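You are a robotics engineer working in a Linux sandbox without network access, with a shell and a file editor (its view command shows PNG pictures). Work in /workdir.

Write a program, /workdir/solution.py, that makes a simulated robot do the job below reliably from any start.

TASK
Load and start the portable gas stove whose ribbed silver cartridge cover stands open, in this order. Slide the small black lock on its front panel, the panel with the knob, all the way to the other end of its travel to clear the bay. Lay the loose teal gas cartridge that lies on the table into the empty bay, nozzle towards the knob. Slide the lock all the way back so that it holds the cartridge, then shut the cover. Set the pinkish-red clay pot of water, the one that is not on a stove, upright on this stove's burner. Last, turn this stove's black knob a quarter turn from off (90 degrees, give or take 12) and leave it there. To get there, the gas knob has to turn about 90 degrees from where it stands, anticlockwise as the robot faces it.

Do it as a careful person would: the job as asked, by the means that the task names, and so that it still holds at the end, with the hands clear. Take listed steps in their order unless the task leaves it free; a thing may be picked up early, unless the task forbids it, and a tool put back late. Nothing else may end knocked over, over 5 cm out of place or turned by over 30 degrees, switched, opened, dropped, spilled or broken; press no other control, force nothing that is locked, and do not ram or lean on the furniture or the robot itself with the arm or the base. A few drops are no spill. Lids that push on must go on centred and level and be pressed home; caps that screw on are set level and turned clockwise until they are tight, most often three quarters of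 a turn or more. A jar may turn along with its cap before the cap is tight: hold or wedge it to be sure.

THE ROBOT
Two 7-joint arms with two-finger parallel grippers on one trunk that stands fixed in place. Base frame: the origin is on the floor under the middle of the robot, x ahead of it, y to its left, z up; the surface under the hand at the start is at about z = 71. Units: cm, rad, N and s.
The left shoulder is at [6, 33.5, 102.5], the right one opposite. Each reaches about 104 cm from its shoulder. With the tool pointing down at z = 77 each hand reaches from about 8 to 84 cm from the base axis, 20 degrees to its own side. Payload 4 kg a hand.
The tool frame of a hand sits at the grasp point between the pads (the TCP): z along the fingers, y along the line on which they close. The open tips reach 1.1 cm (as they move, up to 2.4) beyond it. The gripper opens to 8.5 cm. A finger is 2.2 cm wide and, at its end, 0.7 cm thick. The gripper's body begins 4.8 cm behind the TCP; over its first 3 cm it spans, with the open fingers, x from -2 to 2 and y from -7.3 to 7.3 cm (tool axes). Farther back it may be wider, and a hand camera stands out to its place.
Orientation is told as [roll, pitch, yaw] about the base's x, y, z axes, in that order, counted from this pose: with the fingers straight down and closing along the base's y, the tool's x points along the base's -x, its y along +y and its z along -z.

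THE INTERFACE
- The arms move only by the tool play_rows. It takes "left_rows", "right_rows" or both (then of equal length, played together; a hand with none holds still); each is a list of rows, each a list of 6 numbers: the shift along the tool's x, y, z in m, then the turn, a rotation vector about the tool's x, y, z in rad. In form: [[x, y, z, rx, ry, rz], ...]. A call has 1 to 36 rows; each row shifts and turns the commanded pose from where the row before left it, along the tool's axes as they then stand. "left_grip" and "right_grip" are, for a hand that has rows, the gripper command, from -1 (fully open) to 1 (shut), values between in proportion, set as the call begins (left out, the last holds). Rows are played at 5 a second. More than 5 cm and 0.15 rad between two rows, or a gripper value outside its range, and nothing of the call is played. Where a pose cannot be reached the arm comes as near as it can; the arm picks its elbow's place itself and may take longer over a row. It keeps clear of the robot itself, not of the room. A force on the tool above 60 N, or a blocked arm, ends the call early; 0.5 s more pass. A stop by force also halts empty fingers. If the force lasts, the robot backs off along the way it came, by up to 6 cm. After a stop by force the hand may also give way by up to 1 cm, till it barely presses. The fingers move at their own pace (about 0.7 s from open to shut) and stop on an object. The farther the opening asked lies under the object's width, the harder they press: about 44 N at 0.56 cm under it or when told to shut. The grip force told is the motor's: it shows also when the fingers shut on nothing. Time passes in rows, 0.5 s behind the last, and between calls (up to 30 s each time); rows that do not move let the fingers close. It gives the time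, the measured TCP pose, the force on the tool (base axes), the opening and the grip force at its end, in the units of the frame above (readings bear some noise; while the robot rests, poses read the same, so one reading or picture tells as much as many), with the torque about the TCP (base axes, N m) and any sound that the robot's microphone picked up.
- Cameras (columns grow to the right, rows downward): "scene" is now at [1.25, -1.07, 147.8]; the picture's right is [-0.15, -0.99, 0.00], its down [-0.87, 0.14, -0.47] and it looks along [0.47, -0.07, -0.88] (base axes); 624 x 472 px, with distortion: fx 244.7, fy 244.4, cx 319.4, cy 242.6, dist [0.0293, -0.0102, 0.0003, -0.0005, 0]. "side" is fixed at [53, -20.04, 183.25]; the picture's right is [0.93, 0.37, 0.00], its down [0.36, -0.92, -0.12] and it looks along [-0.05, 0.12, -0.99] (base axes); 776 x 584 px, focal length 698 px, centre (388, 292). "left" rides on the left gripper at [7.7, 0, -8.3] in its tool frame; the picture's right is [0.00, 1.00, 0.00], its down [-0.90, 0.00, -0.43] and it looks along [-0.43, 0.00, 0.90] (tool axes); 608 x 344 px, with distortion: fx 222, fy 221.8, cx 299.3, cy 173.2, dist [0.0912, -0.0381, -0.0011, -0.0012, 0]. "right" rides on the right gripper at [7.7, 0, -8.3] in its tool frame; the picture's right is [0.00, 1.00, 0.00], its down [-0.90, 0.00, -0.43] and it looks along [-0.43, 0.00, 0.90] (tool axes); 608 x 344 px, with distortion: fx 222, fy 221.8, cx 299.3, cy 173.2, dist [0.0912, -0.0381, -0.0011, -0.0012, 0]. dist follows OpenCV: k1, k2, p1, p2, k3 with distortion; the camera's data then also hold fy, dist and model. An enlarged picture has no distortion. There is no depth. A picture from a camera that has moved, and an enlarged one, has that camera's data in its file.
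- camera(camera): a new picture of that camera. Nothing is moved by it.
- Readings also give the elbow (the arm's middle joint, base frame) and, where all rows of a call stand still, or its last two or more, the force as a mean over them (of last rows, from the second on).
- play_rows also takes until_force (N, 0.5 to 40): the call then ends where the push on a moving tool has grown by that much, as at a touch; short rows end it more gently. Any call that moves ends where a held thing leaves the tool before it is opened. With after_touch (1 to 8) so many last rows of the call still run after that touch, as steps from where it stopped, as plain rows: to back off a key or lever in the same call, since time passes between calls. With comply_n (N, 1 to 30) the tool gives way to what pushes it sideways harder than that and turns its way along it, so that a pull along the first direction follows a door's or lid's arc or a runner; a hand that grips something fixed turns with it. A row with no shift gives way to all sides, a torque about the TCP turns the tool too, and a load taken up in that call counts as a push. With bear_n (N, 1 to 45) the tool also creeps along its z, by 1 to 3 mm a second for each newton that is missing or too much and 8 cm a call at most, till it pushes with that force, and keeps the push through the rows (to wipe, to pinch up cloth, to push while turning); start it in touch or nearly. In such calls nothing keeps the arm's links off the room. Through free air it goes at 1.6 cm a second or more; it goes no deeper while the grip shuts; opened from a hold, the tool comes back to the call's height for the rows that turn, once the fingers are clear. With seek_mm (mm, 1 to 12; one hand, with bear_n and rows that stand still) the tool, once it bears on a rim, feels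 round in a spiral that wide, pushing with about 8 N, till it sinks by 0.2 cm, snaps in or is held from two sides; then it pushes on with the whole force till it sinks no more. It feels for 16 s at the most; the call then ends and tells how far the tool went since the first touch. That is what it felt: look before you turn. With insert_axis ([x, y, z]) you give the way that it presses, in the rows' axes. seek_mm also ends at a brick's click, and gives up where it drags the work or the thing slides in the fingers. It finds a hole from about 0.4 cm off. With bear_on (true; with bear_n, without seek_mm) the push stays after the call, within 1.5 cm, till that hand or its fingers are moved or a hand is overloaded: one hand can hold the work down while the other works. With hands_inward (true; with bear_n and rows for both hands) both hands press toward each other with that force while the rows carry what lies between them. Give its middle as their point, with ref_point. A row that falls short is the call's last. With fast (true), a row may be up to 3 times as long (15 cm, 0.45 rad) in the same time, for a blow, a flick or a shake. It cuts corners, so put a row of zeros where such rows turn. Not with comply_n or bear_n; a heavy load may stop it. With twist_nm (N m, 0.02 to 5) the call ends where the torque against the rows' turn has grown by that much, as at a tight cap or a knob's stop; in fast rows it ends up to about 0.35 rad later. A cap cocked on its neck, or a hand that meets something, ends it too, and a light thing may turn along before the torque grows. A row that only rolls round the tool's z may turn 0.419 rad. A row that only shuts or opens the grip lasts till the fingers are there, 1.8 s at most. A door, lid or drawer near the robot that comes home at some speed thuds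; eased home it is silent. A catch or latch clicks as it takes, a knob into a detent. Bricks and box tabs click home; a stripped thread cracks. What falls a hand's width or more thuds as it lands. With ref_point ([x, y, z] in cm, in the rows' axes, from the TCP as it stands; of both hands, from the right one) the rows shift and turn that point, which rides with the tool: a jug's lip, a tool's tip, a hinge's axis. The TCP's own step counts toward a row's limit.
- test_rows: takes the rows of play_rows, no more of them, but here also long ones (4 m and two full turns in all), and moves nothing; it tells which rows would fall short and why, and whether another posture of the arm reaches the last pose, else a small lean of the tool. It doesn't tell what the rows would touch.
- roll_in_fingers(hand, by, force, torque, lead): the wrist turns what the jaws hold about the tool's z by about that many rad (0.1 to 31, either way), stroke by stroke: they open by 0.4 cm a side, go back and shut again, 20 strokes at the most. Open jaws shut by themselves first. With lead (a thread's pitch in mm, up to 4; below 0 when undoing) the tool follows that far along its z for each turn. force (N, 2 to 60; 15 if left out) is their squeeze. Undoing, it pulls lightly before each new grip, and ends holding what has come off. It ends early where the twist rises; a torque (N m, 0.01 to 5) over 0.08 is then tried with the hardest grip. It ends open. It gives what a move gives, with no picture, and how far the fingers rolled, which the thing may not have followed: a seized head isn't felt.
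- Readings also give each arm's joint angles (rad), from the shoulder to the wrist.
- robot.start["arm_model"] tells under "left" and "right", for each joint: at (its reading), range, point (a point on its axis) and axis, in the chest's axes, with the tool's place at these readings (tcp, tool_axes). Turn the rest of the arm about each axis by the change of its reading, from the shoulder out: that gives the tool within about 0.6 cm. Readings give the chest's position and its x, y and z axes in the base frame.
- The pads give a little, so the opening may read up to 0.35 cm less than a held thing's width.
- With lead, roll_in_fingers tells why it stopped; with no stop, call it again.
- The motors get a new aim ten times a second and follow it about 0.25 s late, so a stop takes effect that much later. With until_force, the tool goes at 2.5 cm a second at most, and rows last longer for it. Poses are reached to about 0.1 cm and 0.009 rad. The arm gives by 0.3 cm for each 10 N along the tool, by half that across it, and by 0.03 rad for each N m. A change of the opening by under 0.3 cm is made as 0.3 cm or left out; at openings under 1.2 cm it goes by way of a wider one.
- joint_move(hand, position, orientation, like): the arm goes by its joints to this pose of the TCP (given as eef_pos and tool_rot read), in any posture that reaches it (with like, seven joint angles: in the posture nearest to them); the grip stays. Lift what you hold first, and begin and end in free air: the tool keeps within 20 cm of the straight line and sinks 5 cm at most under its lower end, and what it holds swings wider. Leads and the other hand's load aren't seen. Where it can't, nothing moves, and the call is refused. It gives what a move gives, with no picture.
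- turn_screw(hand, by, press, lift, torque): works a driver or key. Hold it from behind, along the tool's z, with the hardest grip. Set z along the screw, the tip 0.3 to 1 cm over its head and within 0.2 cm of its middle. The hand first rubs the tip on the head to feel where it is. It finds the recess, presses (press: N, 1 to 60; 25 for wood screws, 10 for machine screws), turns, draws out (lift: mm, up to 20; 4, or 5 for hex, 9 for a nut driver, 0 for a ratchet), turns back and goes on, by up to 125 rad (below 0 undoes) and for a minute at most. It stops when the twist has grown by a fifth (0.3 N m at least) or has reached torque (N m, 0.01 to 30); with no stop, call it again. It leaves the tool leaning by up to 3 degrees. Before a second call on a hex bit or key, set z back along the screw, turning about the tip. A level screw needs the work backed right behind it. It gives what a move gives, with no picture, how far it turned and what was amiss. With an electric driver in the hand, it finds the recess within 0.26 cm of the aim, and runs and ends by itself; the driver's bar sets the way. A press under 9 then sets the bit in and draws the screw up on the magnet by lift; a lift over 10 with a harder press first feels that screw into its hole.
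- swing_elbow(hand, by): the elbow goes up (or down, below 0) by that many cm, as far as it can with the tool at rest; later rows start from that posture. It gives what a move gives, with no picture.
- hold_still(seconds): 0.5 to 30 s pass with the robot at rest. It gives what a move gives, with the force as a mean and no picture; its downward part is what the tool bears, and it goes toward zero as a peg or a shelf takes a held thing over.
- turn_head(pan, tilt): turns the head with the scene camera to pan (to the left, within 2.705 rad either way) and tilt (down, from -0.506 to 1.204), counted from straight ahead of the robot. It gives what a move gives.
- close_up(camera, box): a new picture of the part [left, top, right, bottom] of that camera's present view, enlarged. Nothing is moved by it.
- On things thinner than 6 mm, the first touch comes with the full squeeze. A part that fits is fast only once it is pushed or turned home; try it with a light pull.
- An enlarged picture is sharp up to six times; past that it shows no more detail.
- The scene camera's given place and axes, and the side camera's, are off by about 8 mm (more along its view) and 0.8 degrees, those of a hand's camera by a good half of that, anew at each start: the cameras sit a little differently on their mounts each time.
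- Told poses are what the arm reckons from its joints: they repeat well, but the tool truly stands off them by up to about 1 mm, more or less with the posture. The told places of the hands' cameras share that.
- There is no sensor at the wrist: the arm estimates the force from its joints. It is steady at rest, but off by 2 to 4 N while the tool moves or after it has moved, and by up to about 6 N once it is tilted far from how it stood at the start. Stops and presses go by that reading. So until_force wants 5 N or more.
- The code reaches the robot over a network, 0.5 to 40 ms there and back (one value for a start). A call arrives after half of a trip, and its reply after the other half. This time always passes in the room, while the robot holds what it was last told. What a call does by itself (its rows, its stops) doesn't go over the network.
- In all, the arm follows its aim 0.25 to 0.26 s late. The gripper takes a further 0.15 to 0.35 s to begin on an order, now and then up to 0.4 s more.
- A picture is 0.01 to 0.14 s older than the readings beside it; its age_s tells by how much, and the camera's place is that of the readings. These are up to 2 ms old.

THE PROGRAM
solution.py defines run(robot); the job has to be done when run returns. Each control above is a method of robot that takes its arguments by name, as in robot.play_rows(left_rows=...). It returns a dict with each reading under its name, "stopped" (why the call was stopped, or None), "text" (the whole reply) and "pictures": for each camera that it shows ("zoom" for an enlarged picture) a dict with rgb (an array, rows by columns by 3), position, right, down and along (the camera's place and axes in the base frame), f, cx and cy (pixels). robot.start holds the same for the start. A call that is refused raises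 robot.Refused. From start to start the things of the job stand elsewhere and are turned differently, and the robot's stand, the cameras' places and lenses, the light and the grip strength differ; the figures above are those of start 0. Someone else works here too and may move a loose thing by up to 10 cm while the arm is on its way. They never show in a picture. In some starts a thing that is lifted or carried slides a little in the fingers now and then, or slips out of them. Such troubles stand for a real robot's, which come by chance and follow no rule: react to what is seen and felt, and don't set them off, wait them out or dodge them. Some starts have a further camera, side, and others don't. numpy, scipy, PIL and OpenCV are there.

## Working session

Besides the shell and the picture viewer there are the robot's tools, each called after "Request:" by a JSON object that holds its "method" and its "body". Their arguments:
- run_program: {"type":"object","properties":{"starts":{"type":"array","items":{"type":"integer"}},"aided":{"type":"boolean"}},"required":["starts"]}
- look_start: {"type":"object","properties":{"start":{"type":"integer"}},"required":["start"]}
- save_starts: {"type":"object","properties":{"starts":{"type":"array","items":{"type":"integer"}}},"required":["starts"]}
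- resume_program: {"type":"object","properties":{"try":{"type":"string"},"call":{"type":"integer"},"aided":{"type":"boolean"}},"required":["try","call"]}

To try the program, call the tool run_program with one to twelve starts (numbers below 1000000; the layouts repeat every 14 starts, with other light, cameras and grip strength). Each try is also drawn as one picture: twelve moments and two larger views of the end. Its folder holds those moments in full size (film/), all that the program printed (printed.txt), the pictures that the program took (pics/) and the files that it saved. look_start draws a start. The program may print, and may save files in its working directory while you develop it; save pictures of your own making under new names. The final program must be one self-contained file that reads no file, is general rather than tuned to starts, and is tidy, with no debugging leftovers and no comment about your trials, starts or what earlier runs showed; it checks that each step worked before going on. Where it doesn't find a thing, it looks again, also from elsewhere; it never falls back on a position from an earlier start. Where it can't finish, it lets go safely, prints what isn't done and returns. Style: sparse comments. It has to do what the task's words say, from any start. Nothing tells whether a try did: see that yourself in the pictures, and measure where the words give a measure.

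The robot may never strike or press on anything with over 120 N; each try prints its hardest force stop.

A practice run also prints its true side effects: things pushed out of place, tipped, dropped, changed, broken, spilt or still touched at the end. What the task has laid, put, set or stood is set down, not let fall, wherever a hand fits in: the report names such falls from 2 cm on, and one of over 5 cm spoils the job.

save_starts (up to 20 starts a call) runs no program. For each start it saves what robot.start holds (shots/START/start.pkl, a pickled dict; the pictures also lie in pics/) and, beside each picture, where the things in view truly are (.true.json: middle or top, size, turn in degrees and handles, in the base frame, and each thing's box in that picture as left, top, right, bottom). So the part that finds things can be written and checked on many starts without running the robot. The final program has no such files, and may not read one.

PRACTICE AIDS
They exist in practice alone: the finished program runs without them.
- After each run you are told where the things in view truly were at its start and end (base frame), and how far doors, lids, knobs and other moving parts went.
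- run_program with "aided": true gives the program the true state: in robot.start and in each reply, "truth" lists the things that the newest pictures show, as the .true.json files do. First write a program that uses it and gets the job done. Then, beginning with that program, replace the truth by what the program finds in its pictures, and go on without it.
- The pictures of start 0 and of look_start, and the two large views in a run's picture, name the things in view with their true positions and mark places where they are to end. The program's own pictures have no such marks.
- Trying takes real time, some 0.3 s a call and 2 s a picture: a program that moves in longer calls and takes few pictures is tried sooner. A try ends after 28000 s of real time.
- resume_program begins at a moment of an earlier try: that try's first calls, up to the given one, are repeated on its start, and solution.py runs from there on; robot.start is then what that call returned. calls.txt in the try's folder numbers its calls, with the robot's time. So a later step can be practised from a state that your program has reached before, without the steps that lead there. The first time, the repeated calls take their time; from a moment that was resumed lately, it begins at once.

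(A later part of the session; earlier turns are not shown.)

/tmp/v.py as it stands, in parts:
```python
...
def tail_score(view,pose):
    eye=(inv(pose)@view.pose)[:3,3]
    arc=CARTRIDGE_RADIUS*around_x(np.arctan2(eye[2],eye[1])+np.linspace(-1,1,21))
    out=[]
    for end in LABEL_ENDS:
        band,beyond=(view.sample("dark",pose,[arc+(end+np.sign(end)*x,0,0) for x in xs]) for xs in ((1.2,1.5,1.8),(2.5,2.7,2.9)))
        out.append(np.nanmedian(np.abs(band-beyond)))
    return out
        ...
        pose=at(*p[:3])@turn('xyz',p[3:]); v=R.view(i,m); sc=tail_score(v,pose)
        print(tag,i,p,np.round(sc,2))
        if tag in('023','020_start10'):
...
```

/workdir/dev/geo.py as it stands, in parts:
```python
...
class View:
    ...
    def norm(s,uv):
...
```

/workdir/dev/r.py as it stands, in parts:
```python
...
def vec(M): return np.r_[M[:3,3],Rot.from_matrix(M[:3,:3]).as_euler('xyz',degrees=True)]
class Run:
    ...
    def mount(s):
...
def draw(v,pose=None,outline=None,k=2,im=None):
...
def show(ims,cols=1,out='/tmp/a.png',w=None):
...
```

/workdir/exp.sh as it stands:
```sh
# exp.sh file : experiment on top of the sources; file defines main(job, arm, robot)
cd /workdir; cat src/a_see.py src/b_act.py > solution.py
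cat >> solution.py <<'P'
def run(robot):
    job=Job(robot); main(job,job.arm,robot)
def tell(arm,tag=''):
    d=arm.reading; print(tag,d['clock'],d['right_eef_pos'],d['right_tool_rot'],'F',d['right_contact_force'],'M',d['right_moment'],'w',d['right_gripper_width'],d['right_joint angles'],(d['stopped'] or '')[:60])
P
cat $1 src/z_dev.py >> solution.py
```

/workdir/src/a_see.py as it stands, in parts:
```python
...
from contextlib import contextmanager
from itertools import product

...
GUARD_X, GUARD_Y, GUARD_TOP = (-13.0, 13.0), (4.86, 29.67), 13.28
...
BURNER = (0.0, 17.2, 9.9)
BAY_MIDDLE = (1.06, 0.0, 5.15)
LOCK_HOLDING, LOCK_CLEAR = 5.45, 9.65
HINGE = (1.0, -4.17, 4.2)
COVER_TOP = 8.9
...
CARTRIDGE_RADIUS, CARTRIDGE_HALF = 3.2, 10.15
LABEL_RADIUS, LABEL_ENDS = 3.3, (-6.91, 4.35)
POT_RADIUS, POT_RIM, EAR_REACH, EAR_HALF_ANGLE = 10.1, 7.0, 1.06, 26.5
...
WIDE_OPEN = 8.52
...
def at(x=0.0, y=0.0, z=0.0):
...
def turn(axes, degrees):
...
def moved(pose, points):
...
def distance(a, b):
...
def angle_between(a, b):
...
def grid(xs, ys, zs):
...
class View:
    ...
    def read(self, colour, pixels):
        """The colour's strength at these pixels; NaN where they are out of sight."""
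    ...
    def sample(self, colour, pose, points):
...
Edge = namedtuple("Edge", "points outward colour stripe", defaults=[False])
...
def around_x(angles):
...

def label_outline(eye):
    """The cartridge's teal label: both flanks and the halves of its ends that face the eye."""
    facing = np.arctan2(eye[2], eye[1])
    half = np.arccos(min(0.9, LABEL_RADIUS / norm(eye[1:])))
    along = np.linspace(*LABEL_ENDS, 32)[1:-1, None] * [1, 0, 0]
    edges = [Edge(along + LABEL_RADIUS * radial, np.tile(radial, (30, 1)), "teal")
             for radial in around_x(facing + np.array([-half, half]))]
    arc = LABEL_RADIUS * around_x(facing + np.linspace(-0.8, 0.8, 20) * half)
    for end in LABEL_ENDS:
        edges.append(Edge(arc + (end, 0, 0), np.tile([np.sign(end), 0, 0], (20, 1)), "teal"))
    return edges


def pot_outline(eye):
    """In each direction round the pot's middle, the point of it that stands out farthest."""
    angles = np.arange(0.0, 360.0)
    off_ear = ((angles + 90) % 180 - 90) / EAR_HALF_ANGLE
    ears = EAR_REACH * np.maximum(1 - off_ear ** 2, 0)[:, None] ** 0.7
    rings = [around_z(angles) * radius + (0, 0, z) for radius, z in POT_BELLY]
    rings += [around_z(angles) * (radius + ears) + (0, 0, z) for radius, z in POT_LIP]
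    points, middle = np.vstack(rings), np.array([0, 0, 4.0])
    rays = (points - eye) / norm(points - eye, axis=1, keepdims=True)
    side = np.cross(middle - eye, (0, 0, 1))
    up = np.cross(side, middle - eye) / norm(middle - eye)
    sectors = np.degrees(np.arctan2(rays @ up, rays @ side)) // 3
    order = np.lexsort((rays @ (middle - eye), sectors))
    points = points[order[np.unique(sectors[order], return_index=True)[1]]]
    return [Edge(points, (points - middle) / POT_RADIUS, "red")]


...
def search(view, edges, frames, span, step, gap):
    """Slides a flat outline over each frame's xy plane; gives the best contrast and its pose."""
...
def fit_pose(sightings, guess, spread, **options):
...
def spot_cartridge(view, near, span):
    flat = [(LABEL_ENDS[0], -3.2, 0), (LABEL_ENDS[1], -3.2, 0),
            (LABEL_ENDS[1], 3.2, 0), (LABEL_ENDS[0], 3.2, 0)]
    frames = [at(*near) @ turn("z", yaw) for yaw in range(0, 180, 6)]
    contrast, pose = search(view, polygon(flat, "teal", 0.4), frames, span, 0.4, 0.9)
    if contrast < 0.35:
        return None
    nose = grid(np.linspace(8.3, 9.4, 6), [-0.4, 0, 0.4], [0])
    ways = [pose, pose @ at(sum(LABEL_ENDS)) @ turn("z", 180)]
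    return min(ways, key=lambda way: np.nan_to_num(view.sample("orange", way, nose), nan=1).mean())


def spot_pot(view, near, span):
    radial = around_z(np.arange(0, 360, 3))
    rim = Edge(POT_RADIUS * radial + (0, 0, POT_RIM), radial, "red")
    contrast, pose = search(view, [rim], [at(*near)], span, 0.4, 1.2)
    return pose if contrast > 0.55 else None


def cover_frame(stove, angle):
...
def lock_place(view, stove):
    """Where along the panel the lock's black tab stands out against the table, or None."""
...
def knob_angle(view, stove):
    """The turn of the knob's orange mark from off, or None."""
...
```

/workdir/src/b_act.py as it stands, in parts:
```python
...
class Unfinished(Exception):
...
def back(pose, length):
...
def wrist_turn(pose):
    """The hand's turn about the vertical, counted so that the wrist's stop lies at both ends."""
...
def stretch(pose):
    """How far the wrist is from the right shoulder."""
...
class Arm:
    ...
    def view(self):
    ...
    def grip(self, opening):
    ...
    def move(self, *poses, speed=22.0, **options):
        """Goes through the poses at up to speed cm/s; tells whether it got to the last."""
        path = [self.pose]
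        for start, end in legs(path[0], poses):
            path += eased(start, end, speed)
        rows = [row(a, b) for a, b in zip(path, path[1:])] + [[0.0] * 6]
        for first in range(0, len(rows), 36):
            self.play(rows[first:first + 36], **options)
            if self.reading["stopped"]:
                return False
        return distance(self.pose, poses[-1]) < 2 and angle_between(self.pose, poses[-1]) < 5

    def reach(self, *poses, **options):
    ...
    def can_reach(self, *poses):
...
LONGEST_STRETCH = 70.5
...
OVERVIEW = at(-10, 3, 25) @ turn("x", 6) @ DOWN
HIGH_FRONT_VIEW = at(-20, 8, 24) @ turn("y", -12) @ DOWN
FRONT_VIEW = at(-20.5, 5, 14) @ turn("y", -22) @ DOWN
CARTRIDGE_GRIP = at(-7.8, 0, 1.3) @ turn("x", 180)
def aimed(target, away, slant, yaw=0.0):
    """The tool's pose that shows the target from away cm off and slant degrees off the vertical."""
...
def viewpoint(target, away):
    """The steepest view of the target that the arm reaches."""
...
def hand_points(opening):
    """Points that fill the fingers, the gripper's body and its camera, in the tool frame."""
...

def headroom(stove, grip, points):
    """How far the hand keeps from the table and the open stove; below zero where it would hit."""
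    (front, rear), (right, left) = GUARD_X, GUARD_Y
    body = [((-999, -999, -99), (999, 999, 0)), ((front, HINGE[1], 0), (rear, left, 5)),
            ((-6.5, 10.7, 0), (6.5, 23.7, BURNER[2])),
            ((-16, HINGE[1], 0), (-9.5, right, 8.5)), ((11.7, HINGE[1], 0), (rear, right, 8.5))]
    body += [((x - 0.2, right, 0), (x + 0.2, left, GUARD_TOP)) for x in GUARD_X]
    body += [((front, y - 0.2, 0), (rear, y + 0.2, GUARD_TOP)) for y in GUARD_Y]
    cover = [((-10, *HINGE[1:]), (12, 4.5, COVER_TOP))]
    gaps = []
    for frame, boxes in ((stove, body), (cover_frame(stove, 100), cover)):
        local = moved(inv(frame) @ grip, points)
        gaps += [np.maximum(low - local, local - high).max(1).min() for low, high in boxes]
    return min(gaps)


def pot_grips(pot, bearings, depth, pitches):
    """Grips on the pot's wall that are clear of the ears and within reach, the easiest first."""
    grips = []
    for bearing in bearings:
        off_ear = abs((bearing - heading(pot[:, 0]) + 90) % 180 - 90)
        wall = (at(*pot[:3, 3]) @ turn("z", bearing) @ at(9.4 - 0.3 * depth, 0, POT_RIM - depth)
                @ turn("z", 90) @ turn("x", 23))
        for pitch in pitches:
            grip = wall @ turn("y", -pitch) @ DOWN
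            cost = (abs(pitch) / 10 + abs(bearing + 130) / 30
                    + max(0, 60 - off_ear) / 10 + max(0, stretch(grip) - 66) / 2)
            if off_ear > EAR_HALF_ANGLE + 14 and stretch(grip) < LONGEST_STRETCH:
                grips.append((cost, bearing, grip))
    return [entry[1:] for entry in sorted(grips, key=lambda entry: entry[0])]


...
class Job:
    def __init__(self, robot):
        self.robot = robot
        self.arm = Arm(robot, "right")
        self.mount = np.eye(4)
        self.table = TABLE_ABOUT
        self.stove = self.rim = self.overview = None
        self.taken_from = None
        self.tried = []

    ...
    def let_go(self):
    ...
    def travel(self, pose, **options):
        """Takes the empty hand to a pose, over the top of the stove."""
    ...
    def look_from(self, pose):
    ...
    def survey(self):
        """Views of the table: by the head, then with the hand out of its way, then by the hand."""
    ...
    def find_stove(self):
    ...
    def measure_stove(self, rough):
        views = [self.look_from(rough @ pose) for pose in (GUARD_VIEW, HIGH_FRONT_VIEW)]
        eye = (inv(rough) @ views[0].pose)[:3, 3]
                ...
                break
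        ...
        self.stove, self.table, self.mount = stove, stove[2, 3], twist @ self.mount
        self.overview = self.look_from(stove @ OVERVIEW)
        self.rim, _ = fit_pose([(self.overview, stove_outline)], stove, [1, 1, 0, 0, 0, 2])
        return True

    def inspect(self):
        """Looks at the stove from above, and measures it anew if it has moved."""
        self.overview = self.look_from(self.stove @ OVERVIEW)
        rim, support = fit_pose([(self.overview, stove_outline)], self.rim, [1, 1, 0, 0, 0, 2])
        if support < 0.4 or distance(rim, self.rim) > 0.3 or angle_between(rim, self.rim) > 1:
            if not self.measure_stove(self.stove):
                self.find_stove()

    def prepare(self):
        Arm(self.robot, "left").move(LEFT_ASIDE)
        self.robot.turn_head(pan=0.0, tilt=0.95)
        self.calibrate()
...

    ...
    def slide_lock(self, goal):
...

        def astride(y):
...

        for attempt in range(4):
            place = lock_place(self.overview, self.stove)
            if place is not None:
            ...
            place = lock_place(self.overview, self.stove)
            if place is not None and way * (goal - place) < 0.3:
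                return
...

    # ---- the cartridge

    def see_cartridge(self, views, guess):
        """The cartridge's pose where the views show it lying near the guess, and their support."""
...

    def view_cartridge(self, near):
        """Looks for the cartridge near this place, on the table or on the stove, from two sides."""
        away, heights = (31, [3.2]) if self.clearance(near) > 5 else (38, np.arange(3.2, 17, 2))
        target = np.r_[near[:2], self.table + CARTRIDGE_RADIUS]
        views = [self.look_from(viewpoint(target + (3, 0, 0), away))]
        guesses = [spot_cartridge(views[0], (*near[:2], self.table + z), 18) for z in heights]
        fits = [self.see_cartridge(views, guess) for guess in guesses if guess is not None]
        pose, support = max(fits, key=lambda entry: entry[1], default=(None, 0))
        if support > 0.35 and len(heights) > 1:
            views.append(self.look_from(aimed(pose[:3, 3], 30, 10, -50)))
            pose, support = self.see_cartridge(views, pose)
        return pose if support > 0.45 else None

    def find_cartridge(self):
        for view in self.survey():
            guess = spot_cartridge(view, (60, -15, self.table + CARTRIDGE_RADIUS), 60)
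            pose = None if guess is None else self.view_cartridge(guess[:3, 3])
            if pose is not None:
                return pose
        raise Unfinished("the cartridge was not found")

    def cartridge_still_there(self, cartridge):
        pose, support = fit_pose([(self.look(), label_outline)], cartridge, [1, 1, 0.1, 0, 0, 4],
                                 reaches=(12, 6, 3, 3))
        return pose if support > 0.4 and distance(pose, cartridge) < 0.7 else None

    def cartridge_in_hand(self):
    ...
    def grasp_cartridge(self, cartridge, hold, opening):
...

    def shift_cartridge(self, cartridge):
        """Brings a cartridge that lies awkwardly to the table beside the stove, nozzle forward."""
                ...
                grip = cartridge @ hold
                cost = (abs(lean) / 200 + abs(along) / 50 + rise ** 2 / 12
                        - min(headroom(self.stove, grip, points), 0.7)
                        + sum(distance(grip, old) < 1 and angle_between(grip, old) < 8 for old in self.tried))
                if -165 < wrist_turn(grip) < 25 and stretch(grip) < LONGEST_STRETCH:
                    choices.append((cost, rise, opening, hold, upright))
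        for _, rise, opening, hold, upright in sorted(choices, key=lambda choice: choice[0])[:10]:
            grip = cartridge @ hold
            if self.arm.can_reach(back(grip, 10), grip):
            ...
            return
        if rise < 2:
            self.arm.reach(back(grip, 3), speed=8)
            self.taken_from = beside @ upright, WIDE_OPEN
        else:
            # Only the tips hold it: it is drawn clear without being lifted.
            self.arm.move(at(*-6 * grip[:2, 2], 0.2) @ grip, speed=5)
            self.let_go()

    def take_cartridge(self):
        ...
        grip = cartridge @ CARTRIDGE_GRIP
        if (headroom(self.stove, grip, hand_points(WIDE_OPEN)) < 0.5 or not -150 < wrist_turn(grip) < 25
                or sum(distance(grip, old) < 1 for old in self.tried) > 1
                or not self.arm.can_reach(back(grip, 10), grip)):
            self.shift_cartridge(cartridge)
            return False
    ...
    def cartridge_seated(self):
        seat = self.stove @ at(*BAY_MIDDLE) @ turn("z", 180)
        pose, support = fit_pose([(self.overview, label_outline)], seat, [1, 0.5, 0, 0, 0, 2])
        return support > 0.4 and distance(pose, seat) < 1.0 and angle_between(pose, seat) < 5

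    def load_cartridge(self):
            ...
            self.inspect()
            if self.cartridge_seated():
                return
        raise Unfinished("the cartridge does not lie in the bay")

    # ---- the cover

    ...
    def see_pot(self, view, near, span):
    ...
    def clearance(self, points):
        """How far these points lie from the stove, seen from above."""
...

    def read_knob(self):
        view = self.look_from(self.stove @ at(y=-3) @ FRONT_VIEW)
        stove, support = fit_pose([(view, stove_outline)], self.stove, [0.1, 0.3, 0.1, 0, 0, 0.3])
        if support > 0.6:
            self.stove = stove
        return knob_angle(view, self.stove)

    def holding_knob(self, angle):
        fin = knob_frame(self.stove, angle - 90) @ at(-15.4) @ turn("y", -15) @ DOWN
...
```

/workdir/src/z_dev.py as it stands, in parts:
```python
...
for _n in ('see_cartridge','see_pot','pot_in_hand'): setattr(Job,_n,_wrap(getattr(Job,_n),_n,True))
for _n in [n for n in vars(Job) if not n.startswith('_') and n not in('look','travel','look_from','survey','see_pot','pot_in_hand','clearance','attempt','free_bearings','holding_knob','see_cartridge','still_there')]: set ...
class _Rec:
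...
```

View /tmp/a.png

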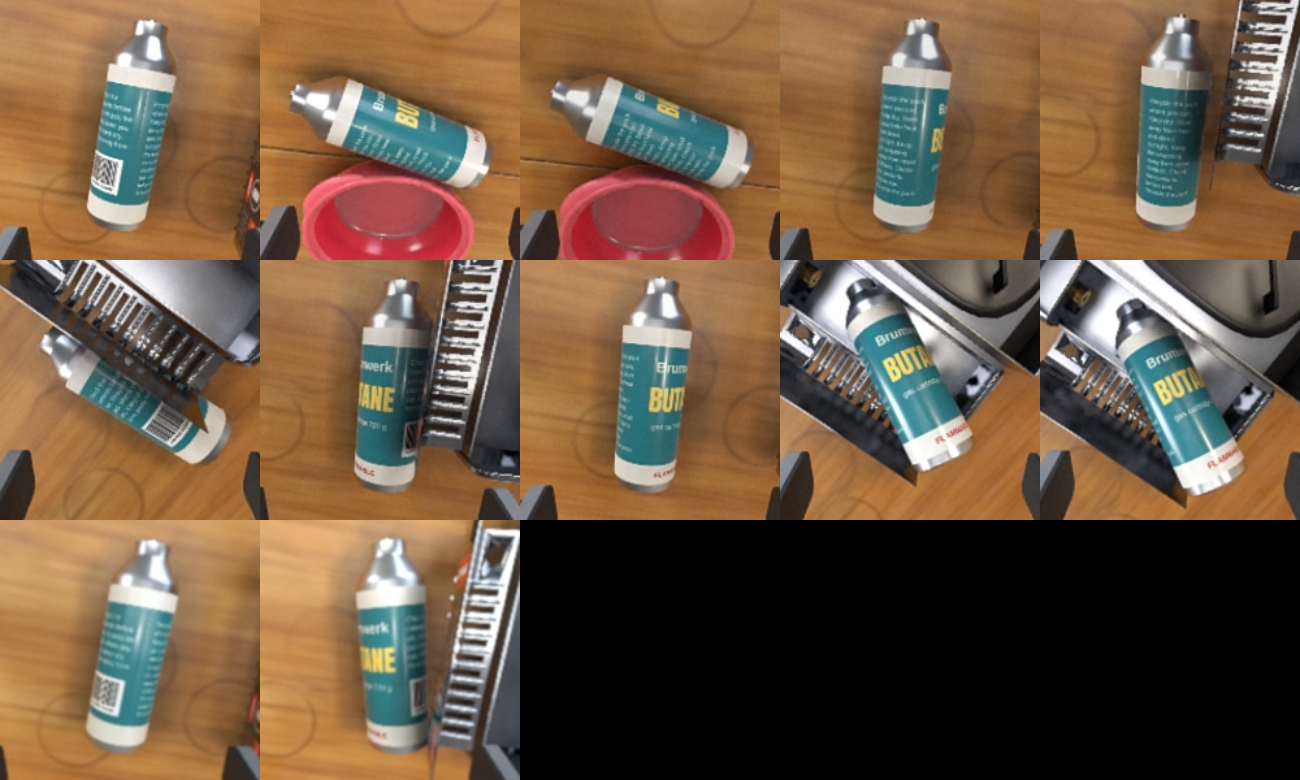

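```bash
cd /workdir; python - <<'E'
s=open('/tmp/v.py').read()
s=s.replace("((1.2,1.5,1.8),(2.5,2.7,2.9))","((0.5,0.7,0.9),(1.6,1.8,2.0))").replace("np.nanmedian(np.abs(band-beyond))","np.nanpercentile(np.abs(band-beyond),60)")
s=s.replace("print(tag,i,p,np.round(sc,2))","print(tag,i,np.round(sc,2),end='; ')")
s+='''
print()
R=Run('020_start7'); v=R.view(38,R.mount()); pose=at(52.77,-16.97,74.21)@turn('z',180)
eye=(inv(pose)@v.pose)[:3,3]; arc=3.25*around_x(np.arctan2(eye[2],eye[1])+np.linspace(-1,1,21))
for end in LABEL_ENDS: print([round(float(np.nanmedian(v.sample('dark',pose,arc+(end+np.sign(end)*x,0,0)))),1) for x in np.arange(0,3.3,.2)])
'''
open('/tmp/v.py','w').write(s)
E
python /tmp/v.py
```

```text
023 27 [0.07 0.81]; 023 46 [0.08 1.59]; 023 81 [0.05 1.51]; 023 152 [0.05 0.79]; 023 170 [0.11 0.45]; 023 225 [0.09 0.28]; 023 243 [0.1  0.35]; 023 301 [0.08 0.7 ]; 023 326 [0.52 0.04]; 023 406 [0.1  0.34]; 020_start10 38 [0.03 0.8 ]; 020_start10 60 [0.07 0.43]; 020_start11 38 [0.05 1.45]; 020_start11 63 [0.18 0.46]; 020_start7 38 [0.1  0.87]; 020_start8 38 [0.04 1.42]; 020_start12 38 [0.05 1.57]; 020_start13 38 [0.05 0.65]; 019_start4 38 [0.04 1.47]; 019_start5 38 [0.03 1.16]; 019_start6 38 [0.03 1.28]; 019_start6 58 [0.04 1.12]; 019_start9 38 [0.03 0.96]; 015_start1 38 [0.05 1.02]; 015_start1 49 [0.03 1.25]; 015_start3 38 [0.02 1.09]; 
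[-1.3, -2.0, -2.0, -2.0, -2.0, -2.0, -2.0, -2.1, -2.1, -2.1, -1.7, -0.6, -0.3, -0.4, -0.3, -0.4, -0.4]
[-0.4, -1.7, -2.2, -2.2, -2.2, -2.2, -2.3, -2.3, -2.2, -1.2, -1.1, -1.0, -0.8, -0.7, -0.7, -0.6, -0.5]
```

```bash
cd /workdir; python - <<'E'
s=open('src/a_see.py').read()
def rep(a,b,n=1):
    global s
    assert s.count(a)>=1,a
    s=s.replace(a,b)
a=s.index('    if contrast < 0.35:\n        return None\n    nose ='); b=s.index('def spot_pot(')
s=s[:a]+'''    return pose if contrast > 0.35 else None


def nozzle_forward(view, pose):
    """The label fits either way round; at the nozzle's end its white border is narrower."""
    def nozzle_there(way):
        eye = (inv(way) @ view.pose)[:3, 3]
        arc = CARTRIDGE_RADIUS * around_x(np.arctan2(eye[2], eye[1]) + np.linspace(-1, 1, 21))
        border, beyond = (view.sample("dark", way, [arc + (LABEL_ENDS[1] + x, 0, 0) for x in xs])
                          for xs in ((0.5, 0.7, 0.9), (1.6, 1.8, 2.0)))
        wood = view.sample("orange", way, grid(np.linspace(8.3, 9.4, 6), [-0.4, 0, 0.4], [0]))
        return np.percentile(np.nan_to_num(abs(border - beyond)), 60) - np.nan_to_num(wood, nan=0.5).mean()

    return max(pose, pose @ at(sum(LABEL_ENDS)) @ turn("z", 180), key=nozzle_there)


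'''+s[b:]
rep('from itertools import product','from itertools import chain, product')
open('src/a_see.py','w').write(s)

s=open('src/b_act.py').read()
a=s.index('def headroom('); b=s.index('def pot_grips(')
s=s[:a]+'''def crowding(points, stove, pot):
    """A measure of how much these points press on the table, the open stove and the pot."""
    (front, rear), (right, left) = GUARD_X, GUARD_Y
    body = [((-999, -999, -99), (999, 999, 0)), ((front, HINGE[1], 0), (rear, left, 5)),
            ((-6.5, 10.7, 0), (6.5, 23.7, BURNER[2])),
            ((-16, HINGE[1], 0), (-9.5, right, 8.5)), ((11.7, HINGE[1], 0), (rear, right, 8.5))]
    body += [((x - 0.3, right, 0), (x + 0.3, left, GUARD_TOP)) for x in GUARD_X]
    body += [((front, y - 0.3, 0), (rear, y + 0.3, GUARD_TOP)) for y in GUARD_Y]
    cover = [((-10, *HINGE[1:]), (12, 4.5, COVER_TOP))]
    gaps = []
    for frame, boxes in ((stove, body), (cover_frame(stove, 100), cover)):
        local = moved(inv(frame), points)
        gaps += [np.maximum(low - local, local - high).max(1) for low, high in boxes]
    if pot is not None:
        x, y, z = moved(inv(pot), points).T
        gaps.append(np.maximum(np.hypot(x, y) - 7.4 - 0.5 * z, z - POT_RIM))
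    return np.sqrt(np.sum(np.maximum(0.6 - np.min(gaps, axis=0), 0))) / 3


'''+s[b:]
a=s.index('    def view_cartridge(self'); b=s.index('    def cartridge_still_there(')
s=s[:a]+'''    def view_cartridge(self, near):
        """Looks for the cartridge near this place, on the table or on the stove."""
        foot = np.r_[near[:2], self.table]
        away, heights = (34, [3.2]) if self.clearance(foot) > 5 else (41, np.arange(3.2, 17, 2))
        views = [self.look_from(viewpoint(foot + (4, 0, 0), away))]
        self.pot_nearby = self.see_pot(views[0], foot, 24)
        guesses = [spot_cartridge(views[0], foot + (0, 0, z), 18) for z in heights]
        fits = [self.see_cartridge(views, guess) for guess in guesses if guess is not None]
        pose, support = max(fits, key=lambda entry: entry[1], default=(None, 0))
        if support > 0.35 and pose[2, 3] > self.table + 4:
            views.append(self.look_from(aimed(pose[:3, 3], 30, 10, -50)))
            pose, support = self.see_cartridge(views, pose)
        return nozzle_forward(views[0], pose) if support > 0.45 else None

    def find_cartridge(self):
        for view in chain([self.overview], self.survey()):
            guess = spot_cartridge(view, (60, -15, self.table + CARTRIDGE_RADIUS), 60)
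            pose = None if guess is None else self.view_cartridge(guess[:3, 3])
            if pose is not None:
                return pose
        pose = self.view_cartridge(moved(self.stove, (0, 8, 0)))
        if pose is None:
            raise Unfinished("the cartridge was not found")
        return pose

'''+s[b:]
rep('''                cost = (abs(lean) / 200 + abs(along) / 50 + rise ** 2 / 12
                        - min(headroom(self.stove, grip, points), 0.7)
                        + sum(distance(grip, old) < 1 and angle_between(grip, old) < 8 for old in self.tried))
                if -165 < wrist_turn(grip) < 25 and stretch(grip) < LONGEST_STRETCH:
                    choices.append((cost, rise, opening, hold, upright))
''','''                if -165 < wrist_turn(grip) < 25 and stretch(grip) < LONGEST_STRETCH:
                    cost = abs(lean) / 200 + abs(along) / 50 + rise ** 2 / 12 + self.hindrance(grip, points)
                    choices.append((cost, rise, opening, hold, upright))
''')
rep('''    def shift_cartridge(self''','''    def hindrance(self, grip, hand):
        """Grows with what is in this grip's way, and with each time that it was tried."""
        tried = sum(distance(grip, old) < 1 and angle_between(grip, old) < 8 for old in self.tried)
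        return crowding(moved(grip, hand), self.stove, self.pot_nearby) + 0.3 * tried ** 2

    def shift_cartridge(self''')
rep('''        if rise < 2:
            self.arm.reach(back(grip, 3), speed=8)
            self.taken_from = beside @ upright, WIDE_OPEN
        else:
            # Only the tips hold it: it is drawn clear without being lifted.
            self.arm.move(at(*-6 * grip[:2, 2], 0.2) @ grip, speed=5)
            self.let_go()
''','''        if rise > 2 and cartridge[2, 3] < self.table + 4:
            # Only the tips hold it, so it is drawn clear close above the table.
            drawn = at(*-11 * grip[:2, 2])
            self.arm.reach(at(z=0.6) @ drawn @ grip, speed=6)
            self.taken_from = drawn @ cartridge @ upright, WIDE_OPEN
        else:
            self.arm.reach(back(grip, 3), speed=6)
            self.taken_from = beside @ upright, WIDE_OPEN
''')
rep('''        if (headroom(self.stove, grip, hand_points(WIDE_OPEN)) < 0.5 or not -150 < wrist_turn(grip) < 25
                or sum(distance(grip, old) < 1 for old in self.tried) > 1
                or not self.arm.can_reach(back(grip, 10), grip)):
''','''        if (self.hindrance(grip, hand_points(WIDE_OPEN)) > 0.35 or not -150 < wrist_turn(grip) < 25
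                or not self.arm.can_reach(back(grip, 10), grip)):
''')
rep("self.stove = self.rim = self.overview = None","self.stove = self.rim = self.overview = self.pot_nearby = None")
rep('''        self.overview = self.look_from(stove @ OVERVIEW)
        self.rim, _ = fit_pose([(self.overview, stove_outline)], stove, [1, 1, 0, 0, 0, 2])
        return True
''','''        self.rim = stove
        self.rim, _ = self.view_from_above()
        return True

    def view_from_above(self):
        self.overview = self.look_from(self.stove @ OVERVIEW)
        return fit_pose([(self.overview, stove_outline)], self.rim, [1, 1, 0, 0, 0, 2], reaches=(14, 8, 4, 3))

    def view_from_front(self):
        view = self.look_from(self.stove @ FRONT_VIEW)
        stove, support = fit_pose([(view, stove_outline)], self.stove, [0.5, 0.5, 0.03, 0, 0, 1],
                                  reaches=(14, 8, 4, 3))
        if support > 0.6:
            self.stove = stove
        return view
''')
a=s.index('    def inspect(self):'); b=s.index('    def prepare(self):')
s=s[:a]+'''    def inspect(self):
        """Looks at the stove from above, and measures it anew if its loose wind guard has moved."""
        rim, support = self.view_from_above()
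        if support < 0.4 or distance(rim, self.rim) > 1.2:
            if not self.measure_stove(self.stove):
                self.find_stove()
        elif distance(rim, self.rim) > 0.3 or angle_between(rim, self.rim) > 1:
            self.view_from_front()
            self.rim, _ = self.view_from_above()

'''+s[b:]
a=s.index('    def read_knob(self):'); b=s.index('    def holding_knob(')
s=s[:a]+'''    def read_knob(self):
        view = self.view_from_front()
        return knob_angle(view, self.stove)

'''+s[b:]
rep("FRONT_VIEW = at(-20.5, 5, 14)","FRONT_VIEW = at(-20.5, 4, 14)")
# lock: look first, so that it can be called again at no cost
a=s.index('        for attempt in range(4):\n            place = lock_place'); b=s.index('    # ---- the cartridge')
s=s[:a]+'''        for attempt in range(5):
            place = lock_place(self.overview, self.stove)
            if place is not None and way * (goal - place) < 0.25:
                return
            if place is not None:
                self.travel(back(astride(place), 4.5), opening=opening)
                if self.arm.move(astride(place), speed=5, until_force=8):
                    self.arm.move(astride(goal + way * (0.95 + 0.15 * attempt)), speed=5, until_force=14)
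                    self.arm.move(self.arm.pose @ at(y=-0.6 * way), speed=5)
                self.arm.move(back(self.arm.pose, 4.5), speed=12)
            self.inspect()
        raise Unfinished("the lock did not reach the end of its travel")

'''+s[b:]
rep('''            if self.cartridge_seated():
                return
''','''            if self.cartridge_seated():
                return
            if self.clearance(self.tried[-1][:3, 3]) == 0:
                self.slide_lock(LOCK_CLEAR)
''')
open('src/b_act.py','w').write(s)
d=open('src/z_dev.py').read()
d=d.replace("'clearance',","'clearance','hindrance','view_from_above','view_from_front',")
open('src/z_dev.py','w').write(d)
E
grep -n "def load_cartridge" -A14 src/b_act.py
```

```text
514:    def load_cartridge(self):
515-        for _ in range(12):
516-            with self.attempt():
517-                if self.take_cartridge():
518-                    self.lay_cartridge()
519-            self.inspect()
520-            if self.cartridge_seated():
521-                return
522-            if self.clearance(self.tried[-1][:3, 3]) == 0:
523-                self.slide_lock(LOCK_CLEAR)
524-        raise Unfinished("the cartridge does not lie in the bay")
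525-
526-    # ---- the cover
527-
528-    def shut_cover(self):
```

```bash
cd /workdir; python - <<'E'
s=open('src/b_act.py').read()
def rep(a,b,n=1):
    global s
    assert s.count(a)>=1,a
    s=s.replace(a,b)
rep('''            if self.clearance(self.tried[-1][:3, 3]) == 0:
                self.slide_lock(LOCK_CLEAR)
''','')
rep('''            return False
        if not self.grasp_cartridge(cartridge, CARTRIDGE_GRIP''','''            return False
        self.slide_lock(LOCK_CLEAR)
        if not self.grasp_cartridge(cartridge, CARTRIDGE_GRIP''')
rep("way * (goal - place) < 0.25","way * (goal - place) < 0.3")
open('src/b_act.py','w').write(s)
E
(echo "SEED=2; RANGE=(3,14)"; cat dev/drop.py) > /tmp/e.py; sh exp.sh /tmp/e.py; python -c "import solution"
```

```text
(no output)
```

Request:
{"method": "resume_program", "body": {"try": "020_start7", "call": 34, "aided": true}}

```text
start 7: the program ran to its end; ended at 141 s after 82 calls; force stops 0; side effects: none; picture: runs/024_start7/film.png
truly, at the start (base frame, cm): cartridge lock middle [43.9, 6.1, 78.2], slid to 4.2 (shut 0.0, open 4.2); gas cartridge middle [52.8, -17.0, 74.2], turned -90.0 degrees; first stove cartridge bay top [51.1, 4.2, 72.9], turned -86.0 degrees; cartridge cover middle [51.8, -4.2, 77.3], turned to 100.0 degrees (shut 0.0, open 100.0); clay pot middle [91.0, -22.9, 74.5], turned -132.0 degrees; first stove burner top [48.7, 21.2, 80.9], turned -86.0 degrees; gas knob middle [36.0, 2.9, 76.1], turned to 0.0 degrees (shut 0.0, open 100.0); wind guard middle [48.7, 21.2, 80.9], turned -86.0 degrees; gas stove middle [49.0, 16.4, 76.0], turned -86.0 degrees; folded hand towel middle [46.1, 43.1, 72.2], its own corners [[36.7, 48.3, 71.3], [36.6, 47.5, 71.9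], [35.7, 46.6, 72.4], [37.3, 48.3, 73.0]], 27% lying open
truly, at the end (base frame, cm): cartridge lock middle [43.5, 10.3, 78.2], slid to -0.0 (shut 0.0, open 4.2); gas cartridge middle [52.4, 4.4, 78.8], turned 92.0 degrees; cartridge cover middle [51.7, -4.2, 77.3], turned to 100.0 degrees (shut 0.0, open 100.0); clay pot middle [91.0, -22.9, 74.5], turned -132.0 degrees; first stove burner top [48.7, 21.2, 80.9], turned -86.0 degrees; gas knob middle [36.0, 3.0, 76.1], turned to 0.0 degrees (shut 0.0, open 100.0); wind guard middle [48.7, 21.2, 80.9], turned -86.0 degrees; gas stove middle [49.0, 16.4, 76.0], turned -86.0 degrees; wooden pestle middle [48.1, 67.2, 85.1], turned -100.0 degrees; folded hand towel middle [46.1, 43.1, 72.2], its own corners [[36.7, 48.3, 71.3], [36.6, 47.5, 71.9], [35.7, 46.6, 72.4], [37.3, 48.3, 73.0]], 27% lying open; wooden mortar middle [46.7, 70.4, 79.4], turned -50.0 degrees
truly, parts that move: cartridge lock slides from 0 (shut) to 42 (open) mm: 42 at the start, -0 to 42 on the way, -0 at the end; cartridge cover turns from 0 (shut) to 100 (open) degrees: 100 at the start, 99.5 to 100 on the way, 100 at the end; gas knob turns from 0 (shut) to 100 (open) degrees: 0 at the start, 0 to 0 on the way, 0 at the end
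   taken after 0 extra
0 drop at [  8.9 -20.2  23.1] -> ([7.1, -12.2, 3.3], -84.0, 90) cover 100.0 # 40
   taken after 1 extra
1 drop at [ 8.5 -4.3 24.2] -> ([2.3, 0.0, 7.8], 92.0, 116) cover 100.0 # 78
seated
```

```bash
cd /workdir; cat > /tmp/v.py <<'E'
exec(open('/workdir/dev/r.py').read())
import re
ims=[]
for tag in ('024','022','020_start7','020_start8','020_start12','020_start13','019_start4','019_start5','019_start6','019_start9','015_start1','015_start3'):
    R=Run(tag); m=R.mount()
    for l in open(R.dir+'/log.txt'):
        g=re.search(r'#(\d+) == cartridge_seated True',l)
        if not g: continue
        i=int(g[1]); v=R.view(i,m); st=R.stove(i) if tag!='024' else Run('020_start7').stove(60)
        seat=st@at(*BAY_MIDDLE)@turn('z',180)
        p0,s0=fit_pose([(v,label_outline)],seat,[1,.5,0,0,0,2])
        p1,s1=fit_pose([(v,label_outline)],seat,[1,1,1.5,0,10,4],reaches=(12,8,5,3,3))
        print(tag,i,vec(inv(seat)@p0),round(s0,2),vec(inv(seat)@p1),round(s1,2))
        if len(ims)<4: ims.append(draw(v,p0,label_outline,3)[150:800,450:1100])
show(ims,4,w=400)
E
python /tmp/v.py
```

```text
024 78 [-0.49  0.09  0.    0.    0.    0.2 ] 0.55 [-0.37  0.23 -0.92  0.08 -6.13 -1.53] 0.54
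022 68 [-0.27 -0.32  0.    0.    0.   -0.9 ] 0.72 [-2.01 -0.33 -2.05  0.    5.37  0.03] 0.89
020_start7 60 [ 0.15  0.04  0.    0.    0.   -0.47] 0.83 [-2.11 -0.1  -2.67  0.06  6.29  1.07] 0.88
020_start8 60 [ 0.2   0.08  0.    0.    0.   -0.27] 0.88 [-1.73  0.03 -2.34  0.02  5.88  0.45] 0.86
020_start12 60 [-0.14  0.4   0.    0.    0.    1.18] 0.86 [-1.7   0.46 -1.89  0.08  5.17  1.74] 0.93
020_start13 60 [ 0.1  -0.36  0.    0.    0.   -0.75] 0.8 [-0.81 -0.37 -1.23 -0.    1.3  -0.31] 0.88
019_start4 60 [ 0.14  0.3   0.    0.    0.   -0.03] 0.86 [-0.6   0.38 -0.92  0.    2.24  0.2 ] 0.9
019_start5 60 [0.25 0.06 0.   0.   0.   0.7 ] 0.87 [-2.09 -0.1  -2.8   0.22  8.22  3.05] 0.88
019_start6 80 [-0.29 -0.16  0.    0.    0.    2.49] 0.71 [-2.12  0.13 -2.05  0.12  6.61  2.14] 0.83
019_start9 60 [ 0.11 -0.24  0.    0.    0.    1.1 ] 0.82 [-1.72 -0.28 -2.25  0.1   5.8   1.98] 0.88
015_start1 72 [ 0.2  -0.25  0.    0.    0.    0.29] 0.8 [-1.91  0.21 -2.49 -0.04  6.83 -0.62] 0.81
015_start3 60 [ 0.34 -0.23  0.    0.    0.   -0.55] 0.86 [-0.3  -0.18 -0.84 -0.    1.09 -0.04] 0.86
```

View /tmp/a.png

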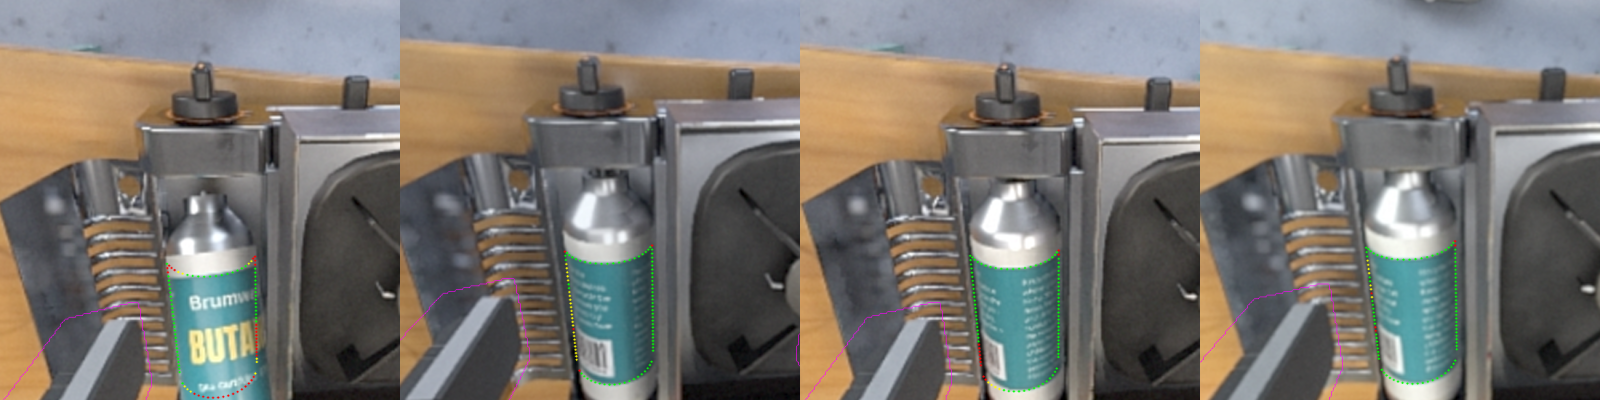

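```bash
cd /workdir; sed -i 's/p0,s0=fit_pose(\[(v,label_outline)\],seat,\[1,.5,0,0,0,2\])/p0,s0=fit_pose([(v,lambda e:label_outline(e)[2:])],seat,[1,.3,0,0,0,1])/; s/,vec(inv(seat)@p1),round(s1,2))/)/' /tmp/v.py; python /tmp/v.py; python - <<'E'
s=open('src/b_act.py').read()
def rep(a,b,n=1):
    global s
    assert s.count(a)>=1,a
    s=s.replace(a,b)
rep('''        pose, support = fit_pose([(self.overview, label_outline)], seat, [1, 0.5, 0, 0, 0, 2])
        return support > 0.4 and distance(pose, seat) < 1.0 and angle_between(pose, seat) < 5
''','''        pose, support = fit_pose([(self.overview, label_ends)], seat, [1, 0.3, 0, 0, 0, 1])
        return support > 0.65 and distance(pose, seat) < 1.0
''')
rep("self.look_from(aimed(pose[:3, 3], 30, 10, -50))",'self.look_from(at(*pose[:3, 3]) @ turn("x", 22) @ aimed((0, 0, 0), 31, 0))')
open('src/b_act.py','w').write(s)
s=open('src/a_see.py').read()
a=s.index('def label_outline('); b=s.index('def pot_outline(')
s=s[:a]+'''def facing_side(eye, shares):
    """Directions round the cartridge: 0 faces the eye, -1 and 1 are its flanks."""
    half = np.arccos(min(0.9, LABEL_RADIUS / norm(eye[1:])))
    return around_x(np.arctan2(eye[2], eye[1]) + half * np.asarray(shares))


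def label_ends(eye):
    arc = LABEL_RADIUS * facing_side(eye, np.linspace(-0.8, 0.8, 20))
    return [Edge(arc + (end, 0, 0), np.tile([np.sign(end), 0, 0], (20, 1)), "teal") for end in LABEL_ENDS]


def label_outline(eye):
    along = np.linspace(*LABEL_ENDS, 32)[1:-1, None] * [1, 0, 0]
    return label_ends(eye) + [Edge(along + LABEL_RADIUS * radial, np.tile(radial, (30, 1)), "teal")
                              for radial in facing_side(eye, (-1, 1))]


'''+s[b:]
rep('''        eye = (inv(way) @ view.pose)[:3, 3]
        arc = CARTRIDGE_RADIUS * around_x(np.arctan2(eye[2], eye[1]) + np.linspace(-1, 1, 21))
''','''        arc = CARTRIDGE_RADIUS * facing_side((inv(way) @ view.pose)[:3, 3], np.linspace(-0.7, 0.7, 21))
''')
open('src/a_see.py','w').write(s)
E
(echo "SEED=2; RANGE=(3,12)"; cat dev/drop.py) > /tmp/e.py; sh exp.sh /tmp/e.py; python -c "import solution"
```

```text
024 78 [-0.5   0.3   0.    0.    0.   -0.38] 0.32
022 68 [-0.26 -0.44  0.    0.    0.   -0.22] 0.95
020_start7 60 [ 0.18 -0.16  0.    0.    0.    0.39] 1.0
020_start8 60 [ 0.23 -0.07  0.    0.    0.    0.25] 1.0
020_start12 60 [-0.13  0.28  0.    0.    0.    1.33] 0.98
020_start13 60 [ 0.1  -0.31  0.    0.    0.   -0.73] 0.9
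019_start4 60 [0.16 0.21 0.   0.   0.   0.21] 1.0
019_start5 60 [ 0.25 -0.22  0.    0.    0.    2.21] 0.98
019_start6 80 [-0.31  0.05  0.    0.    0.    1.17] 0.98
019_start9 60 [ 0.11 -0.23  0.    0.    0.    0.68] 0.98
015_start1 72 [ 0.21 -0.12  0.    0.    0.   -0.05] 1.0
015_start3 60 [ 0.35 -0.26  0.    0.    0.   -0.31] 0.98
```

Request:
{"method": "resume_program", "body": {"try": "020_start7", "call": 34, "aided": true}}

```text
start 7: the program ran to its end; ended at 357 s after 240 calls; force stops 0; side effects: none; picture: runs/025_start7/film.png
truly, at the start (base frame, cm): cartridge lock middle [43.9, 6.1, 78.2], slid to 4.2 (shut 0.0, open 4.2); gas cartridge middle [52.8, -17.0, 74.2], turned -90.0 degrees; first stove cartridge bay top [51.1, 4.2, 72.9], turned -86.0 degrees; cartridge cover middle [51.8, -4.2, 77.3], turned to 100.0 degrees (shut 0.0, open 100.0); clay pot middle [91.0, -22.9, 74.5], turned -132.0 degrees; first stove burner top [48.7, 21.2, 80.9], turned -86.0 degrees; gas knob middle [36.0, 2.9, 76.1], turned to 0.0 degrees (shut 0.0, open 100.0); wind guard middle [48.7, 21.2, 80.9], turned -86.0 degrees; gas stove middle [49.0, 16.4, 76.0], turned -86.0 degrees; folded hand towel middle [46.1, 43.1, 72.2], its own corners [[36.7, 48.3, 71.3], [36.6, 47.5, 71.9], [35.7, 46.6, 72.4], [37.3, 48.3, 73.0]], 27% lying open
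truly, at the end (base frame, cm): cartridge lock middle [43.6, 10.0, 78.2], slid to 0.26 (shut 0.0, open 4.2); gas cartridge middle [51.7, 3.2, 78.6], turned -131.0 degrees; cartridge cover middle [51.7, -4.2, 77.3], turned to 100.0 degrees (shut 0.0, open 100.0); clay pot middle [91.0, -22.9, 74.5], turned -132.0 degrees; first stove burner top [48.7, 21.2, 80.9], turned -86.0 degrees; gas knob middle [35.9, 3.0, 76.1], turned to 0.0 degrees (shut 0.0, open 100.0); wind guard middle [48.9, 20.7, 80.9], turned -86.0 degrees; gas stove middle [49.0, 16.4, 76.0], turned -86.0 degrees; wooden pestle middle [48.1, 67.2, 85.1], turned -100.0 degrees; folded hand towel middle [46.1, 43.1, 72.2], its own corners [[36.7, 48.3, 71.3], [36.6, 47.5, 71.9], [35.7, 46.6, 72.4], [37.3, 48.3, 73.0]], 27% lying open; wooden mortar middle [46.7, 70.4, 79.4], turned -50.0 degrees
truly, parts that move: cartridge lock slides from 0 (shut) to 42 (open) mm: 42 at the start, -0 to 42 on the way, 2.6 at the end; cartridge cover turns from 0 (shut) to 100 (open) degrees: 100 at the start, 100 to 100 on the way, 100 at the end; gas knob turns from 0 (shut) to 100 (open) degrees: 0 at the start, 0 to 0 on the way, 0 at the end
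   taken after 0 extra
0 drop at [  8.7 -15.7  23.3] -> ([3.0, -25.7, 3.3], 15.0, 90) cover 100.0 # 40
   taken after 1 extra
1 drop at [ 8.3 -4.2 24.1] -> ([1.7, 0.2, 7.7], 141.0, 115) cover 100.0 # 77
   blocked stopped in row 4 (right hand): the held thing left the tool;
   blocked stopped in row 4 (right hand): the held thing left the tool;
   blocked stopped in row 6 (right hand): the held thing left the tool;
   blocked stopped in row 4 (right hand): the held thing left the tool;
FAILED
```

```bash
cd /workdir; X='camera scene$\|camera right$\|inspect\|let_go\|view_cart\|rows [0-9]*  .*w 8.[45]. $\|g -1.0.*w 8.[45]. $\|still_there\|turn_head\|take_cart\|shift_cart\|fit_pose\|seated\|76.18\|see_\|put_back\|grasp_c\|rows [0-9]*  .*w 7... $' W=150 ./lg 025 '#77 ' 48; cat > /tmp/v.py <<'E'
exec(open('/workdir/dev/r.py').read())
import re
R=Run('025'); m=R.mount()
cs=[c for c in R.cams if c>=77][:4]; print(cs)
show([draw(R.view(c,m),k=1.3)[:400,100:700] for c in cs],2)
E
python /tmp/v.py
```

```text
148.4 #77   camera right lock=-0.0 cartridge=([51.8, 4.5, 78.7], 141.0, 115) knob=0.0
155.4 #83 == find_cartridge [51.68 4.55 78.47 | 0.0 23.7 -172.7]
158.7 #86   rows 11 {g -0.69} [54.36, 0.59, 93.97] F [1.0, -2.8, -1.3] w 7.19 
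164.8 #89   rows 11 {uf: 10} [58.05, 4.78, 83.92] F [0.1, -4.3, 1.6] w 7.23 
166.4 #90   rows 1 {g 1.0} [58.05, 4.67, 83.96] F [-1.1, -4.7, 1.6] w 6.44 
168.0 #91   rows 5  [56.65, 3.35, 86.03] F [1.8, -1.5, -3.5] w 6.27 
170.1 #92   rows 7  [56.63, 3.32, 93.99] F [0.8, -2.8, -0.6] w 0.0 STOP 7 held thing left the tool; the commanded pose is now the
173.9 #93   rows 16  [61.51, -17.97, 94.01] F [-0.5, 0.9, -0.9] w 0.0 
176.6 #94   rows 11  [61.41, -17.98, 79.74] F [0.9, -0.9, -0.9] w 0.0 
179.0 #95   rows 8 {uf: 11} [61.48, -17.95, 76.28] F [-0.5, -0.2, -1.0] w 0.0 
188.0 #101   camera right cartridge=([52.4, 3.2, 78.7], -131.0, 115) guard=([48.8, 21.3, 80.9], -85.0, 0)
193.8 #107 == find_cartridge [52.38 3.35 78.96 | 0.0 25.5 167.2]
197.9 #110   rows 16 {g -0.69} [54.97, 7.11, 93.98] F [0.9, 0.4, -0.4] w 7.23 
204.0 #113   rows 11 {uf: 10} [58.15, 2.86, 84.24] F [1.9, -0.2, 1.0] w 7.23 
205.8 #114   rows 1 {g 1.0} [58.08, 3.01, 84.53] F [1.0, 1.6, 4.5] w 5.91 
207.6 #115   rows 5  [57.29, 4.08, 86.67] F [2.4, 0.4, -0.4] w 0.0 STOP 4 held thing left the tool; the commanded pose is now the
209.3 #116   rows 1 {g -0.69} [57.29, 4.07, 86.67] F [2.4, 0.2, -0.8] w 7.23 
214.2 #120   camera right lock=0.24 cartridge=([52.2, 3.2, 78.6], -132.0, 115) guard=([48.9, 20.9, 80.9], -86.0, 0)
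226.9 #134 == find_cartridge [52.19 3.32 78.89 | 0.0 25.1 167.3]
231.0 #137   rows 16 {g -0.69} [54.89, 7.11, 94.0] F [1.8, 0.2, -0.5] w 7.23 
237.1 #140   rows 11 {uf: 10} [57.95, 2.85, 84.22] F [2.1, -0.3, 2.0] w 7.23 
238.9 #141   rows 1 {g 1.0} [57.87, 3.02, 84.36] F [2.2, 0.7, 3.8] w 5.97 
240.8 #142   rows 5  [57.1, 4.09, 86.59] F [1.8, 1.8, -0.1] w 0.0 STOP 4 held thing left the tool; the commanded pose is now the
242.9 #143   rows 1 {g -0.69} [57.17, 4.08, 86.49] F [1.5, 1.4, -0.9] w 7.19 
247.8 #147   camera right lock=0.26 cartridge=([52.1, 3.2, 78.6], -132.0, 114) guard=([48.8, 20.8, 80.9], -86.0, 0)
253.4 #153 == find_cartridge [52.04 3.27 78.74 | 0.0 24.8 168.2]
257.7 #156   rows 16 {g -0.69} [51.74, 7.78, 94.09] F [2.2, 0.4, -0.3] w 7.19 
262.1 #159   rows 11 {uf: 10} [53.2, 5.82, 87.17] F [2.6, -0.3, 1.2] w 7.23 STOP 6 touch
266.9 #164   camera right guard=([48.8, 20.7, 80.9], -86.0, 0)
272.9 #170 == find_cartridge [52.03 3.33 78.88 | 0.0 24.9 167.4]
276.6 #173   rows 14 {g -0.69} [53.47, 2.99, 94.01] F [2.7, -0.6, -1.3] w 7.19 
282.7 #176   rows 11 {uf: 10} [57.59, 1.96, 84.06] F [3.3, -0.7, -1.0] w 7.19 
284.3 #177   rows 1 {g 1.0} [57.61, 2.05, 84.14] F [2.9, -1.0, -0.7] w 6.2 
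285.7 #178   rows 6  [56.33, 2.36, 86.95] F [2.0, 0.5, 0.7] w 5.15 STOP 6 held thing left the tool; the commanded pose is now the
286.8 #179   rows 1 {g -0.69} [56.33, 2.38, 86.96] F [1.8, -0.1, 0.4] w 7.23 
291.4 #183   camera right cartridge=([51.9, 3.2, 78.6], -133.0, 114)
297.1 #189 == find_cartridge [51.82 3.35 78.90 | 0.0 24.7 167.8]
301.2 #192   rows 16 {g -0.69} [54.55, 7.14, 94.05] F [1.6, 0.1, -1.5] w 7.23 
307.3 #195   rows 11 {uf: 10} [57.64, 2.92, 84.19] F [1.7, 1.7, 3.6] w 7.23 
309.3 #196   rows 1 {g 1.0} [57.57, 3.1, 84.33] F [0.2, 3.2, 5.0] w 5.87 
311.0 #197   rows 5  [56.8, 4.1, 86.48] F [2.7, 0.8, -1.7] w 0.0 STOP 4 held thing left the tool; the commanded pose is now the
312.5 #198   rows 1 {g -0.69} [56.81, 4.09, 86.47] F [2.7, 0.5, -1.9] w 7.23 
317.4 #202   camera right cartridge=([51.7, 3.2, 78.6], -131.0, 114)
323.4 #208 == find_cartridge [51.71 3.20 78.55 | 0.0 24.0 169.2]
327.4 #211   rows 15 {g -0.69} [51.33, 7.61, 94.01] F [1.9, -0.7, -1.3] w 7.23 
331.7 #214   rows 11 {uf: 10} [52.92, 5.8, 87.2] F [0.9, 2.0, 0.4] w 7.23 STOP 6 touch
342.3 #225 == find_cartridge [51.69 3.36 78.79 | 0.0 24.0 167.9]
346.5 #228   rows 16 {g -0.78} [55.05, 6.52, 94.13] F [2.0, 1.4, -1.5] w 7.66 
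[77, 80, 83, 88]
```

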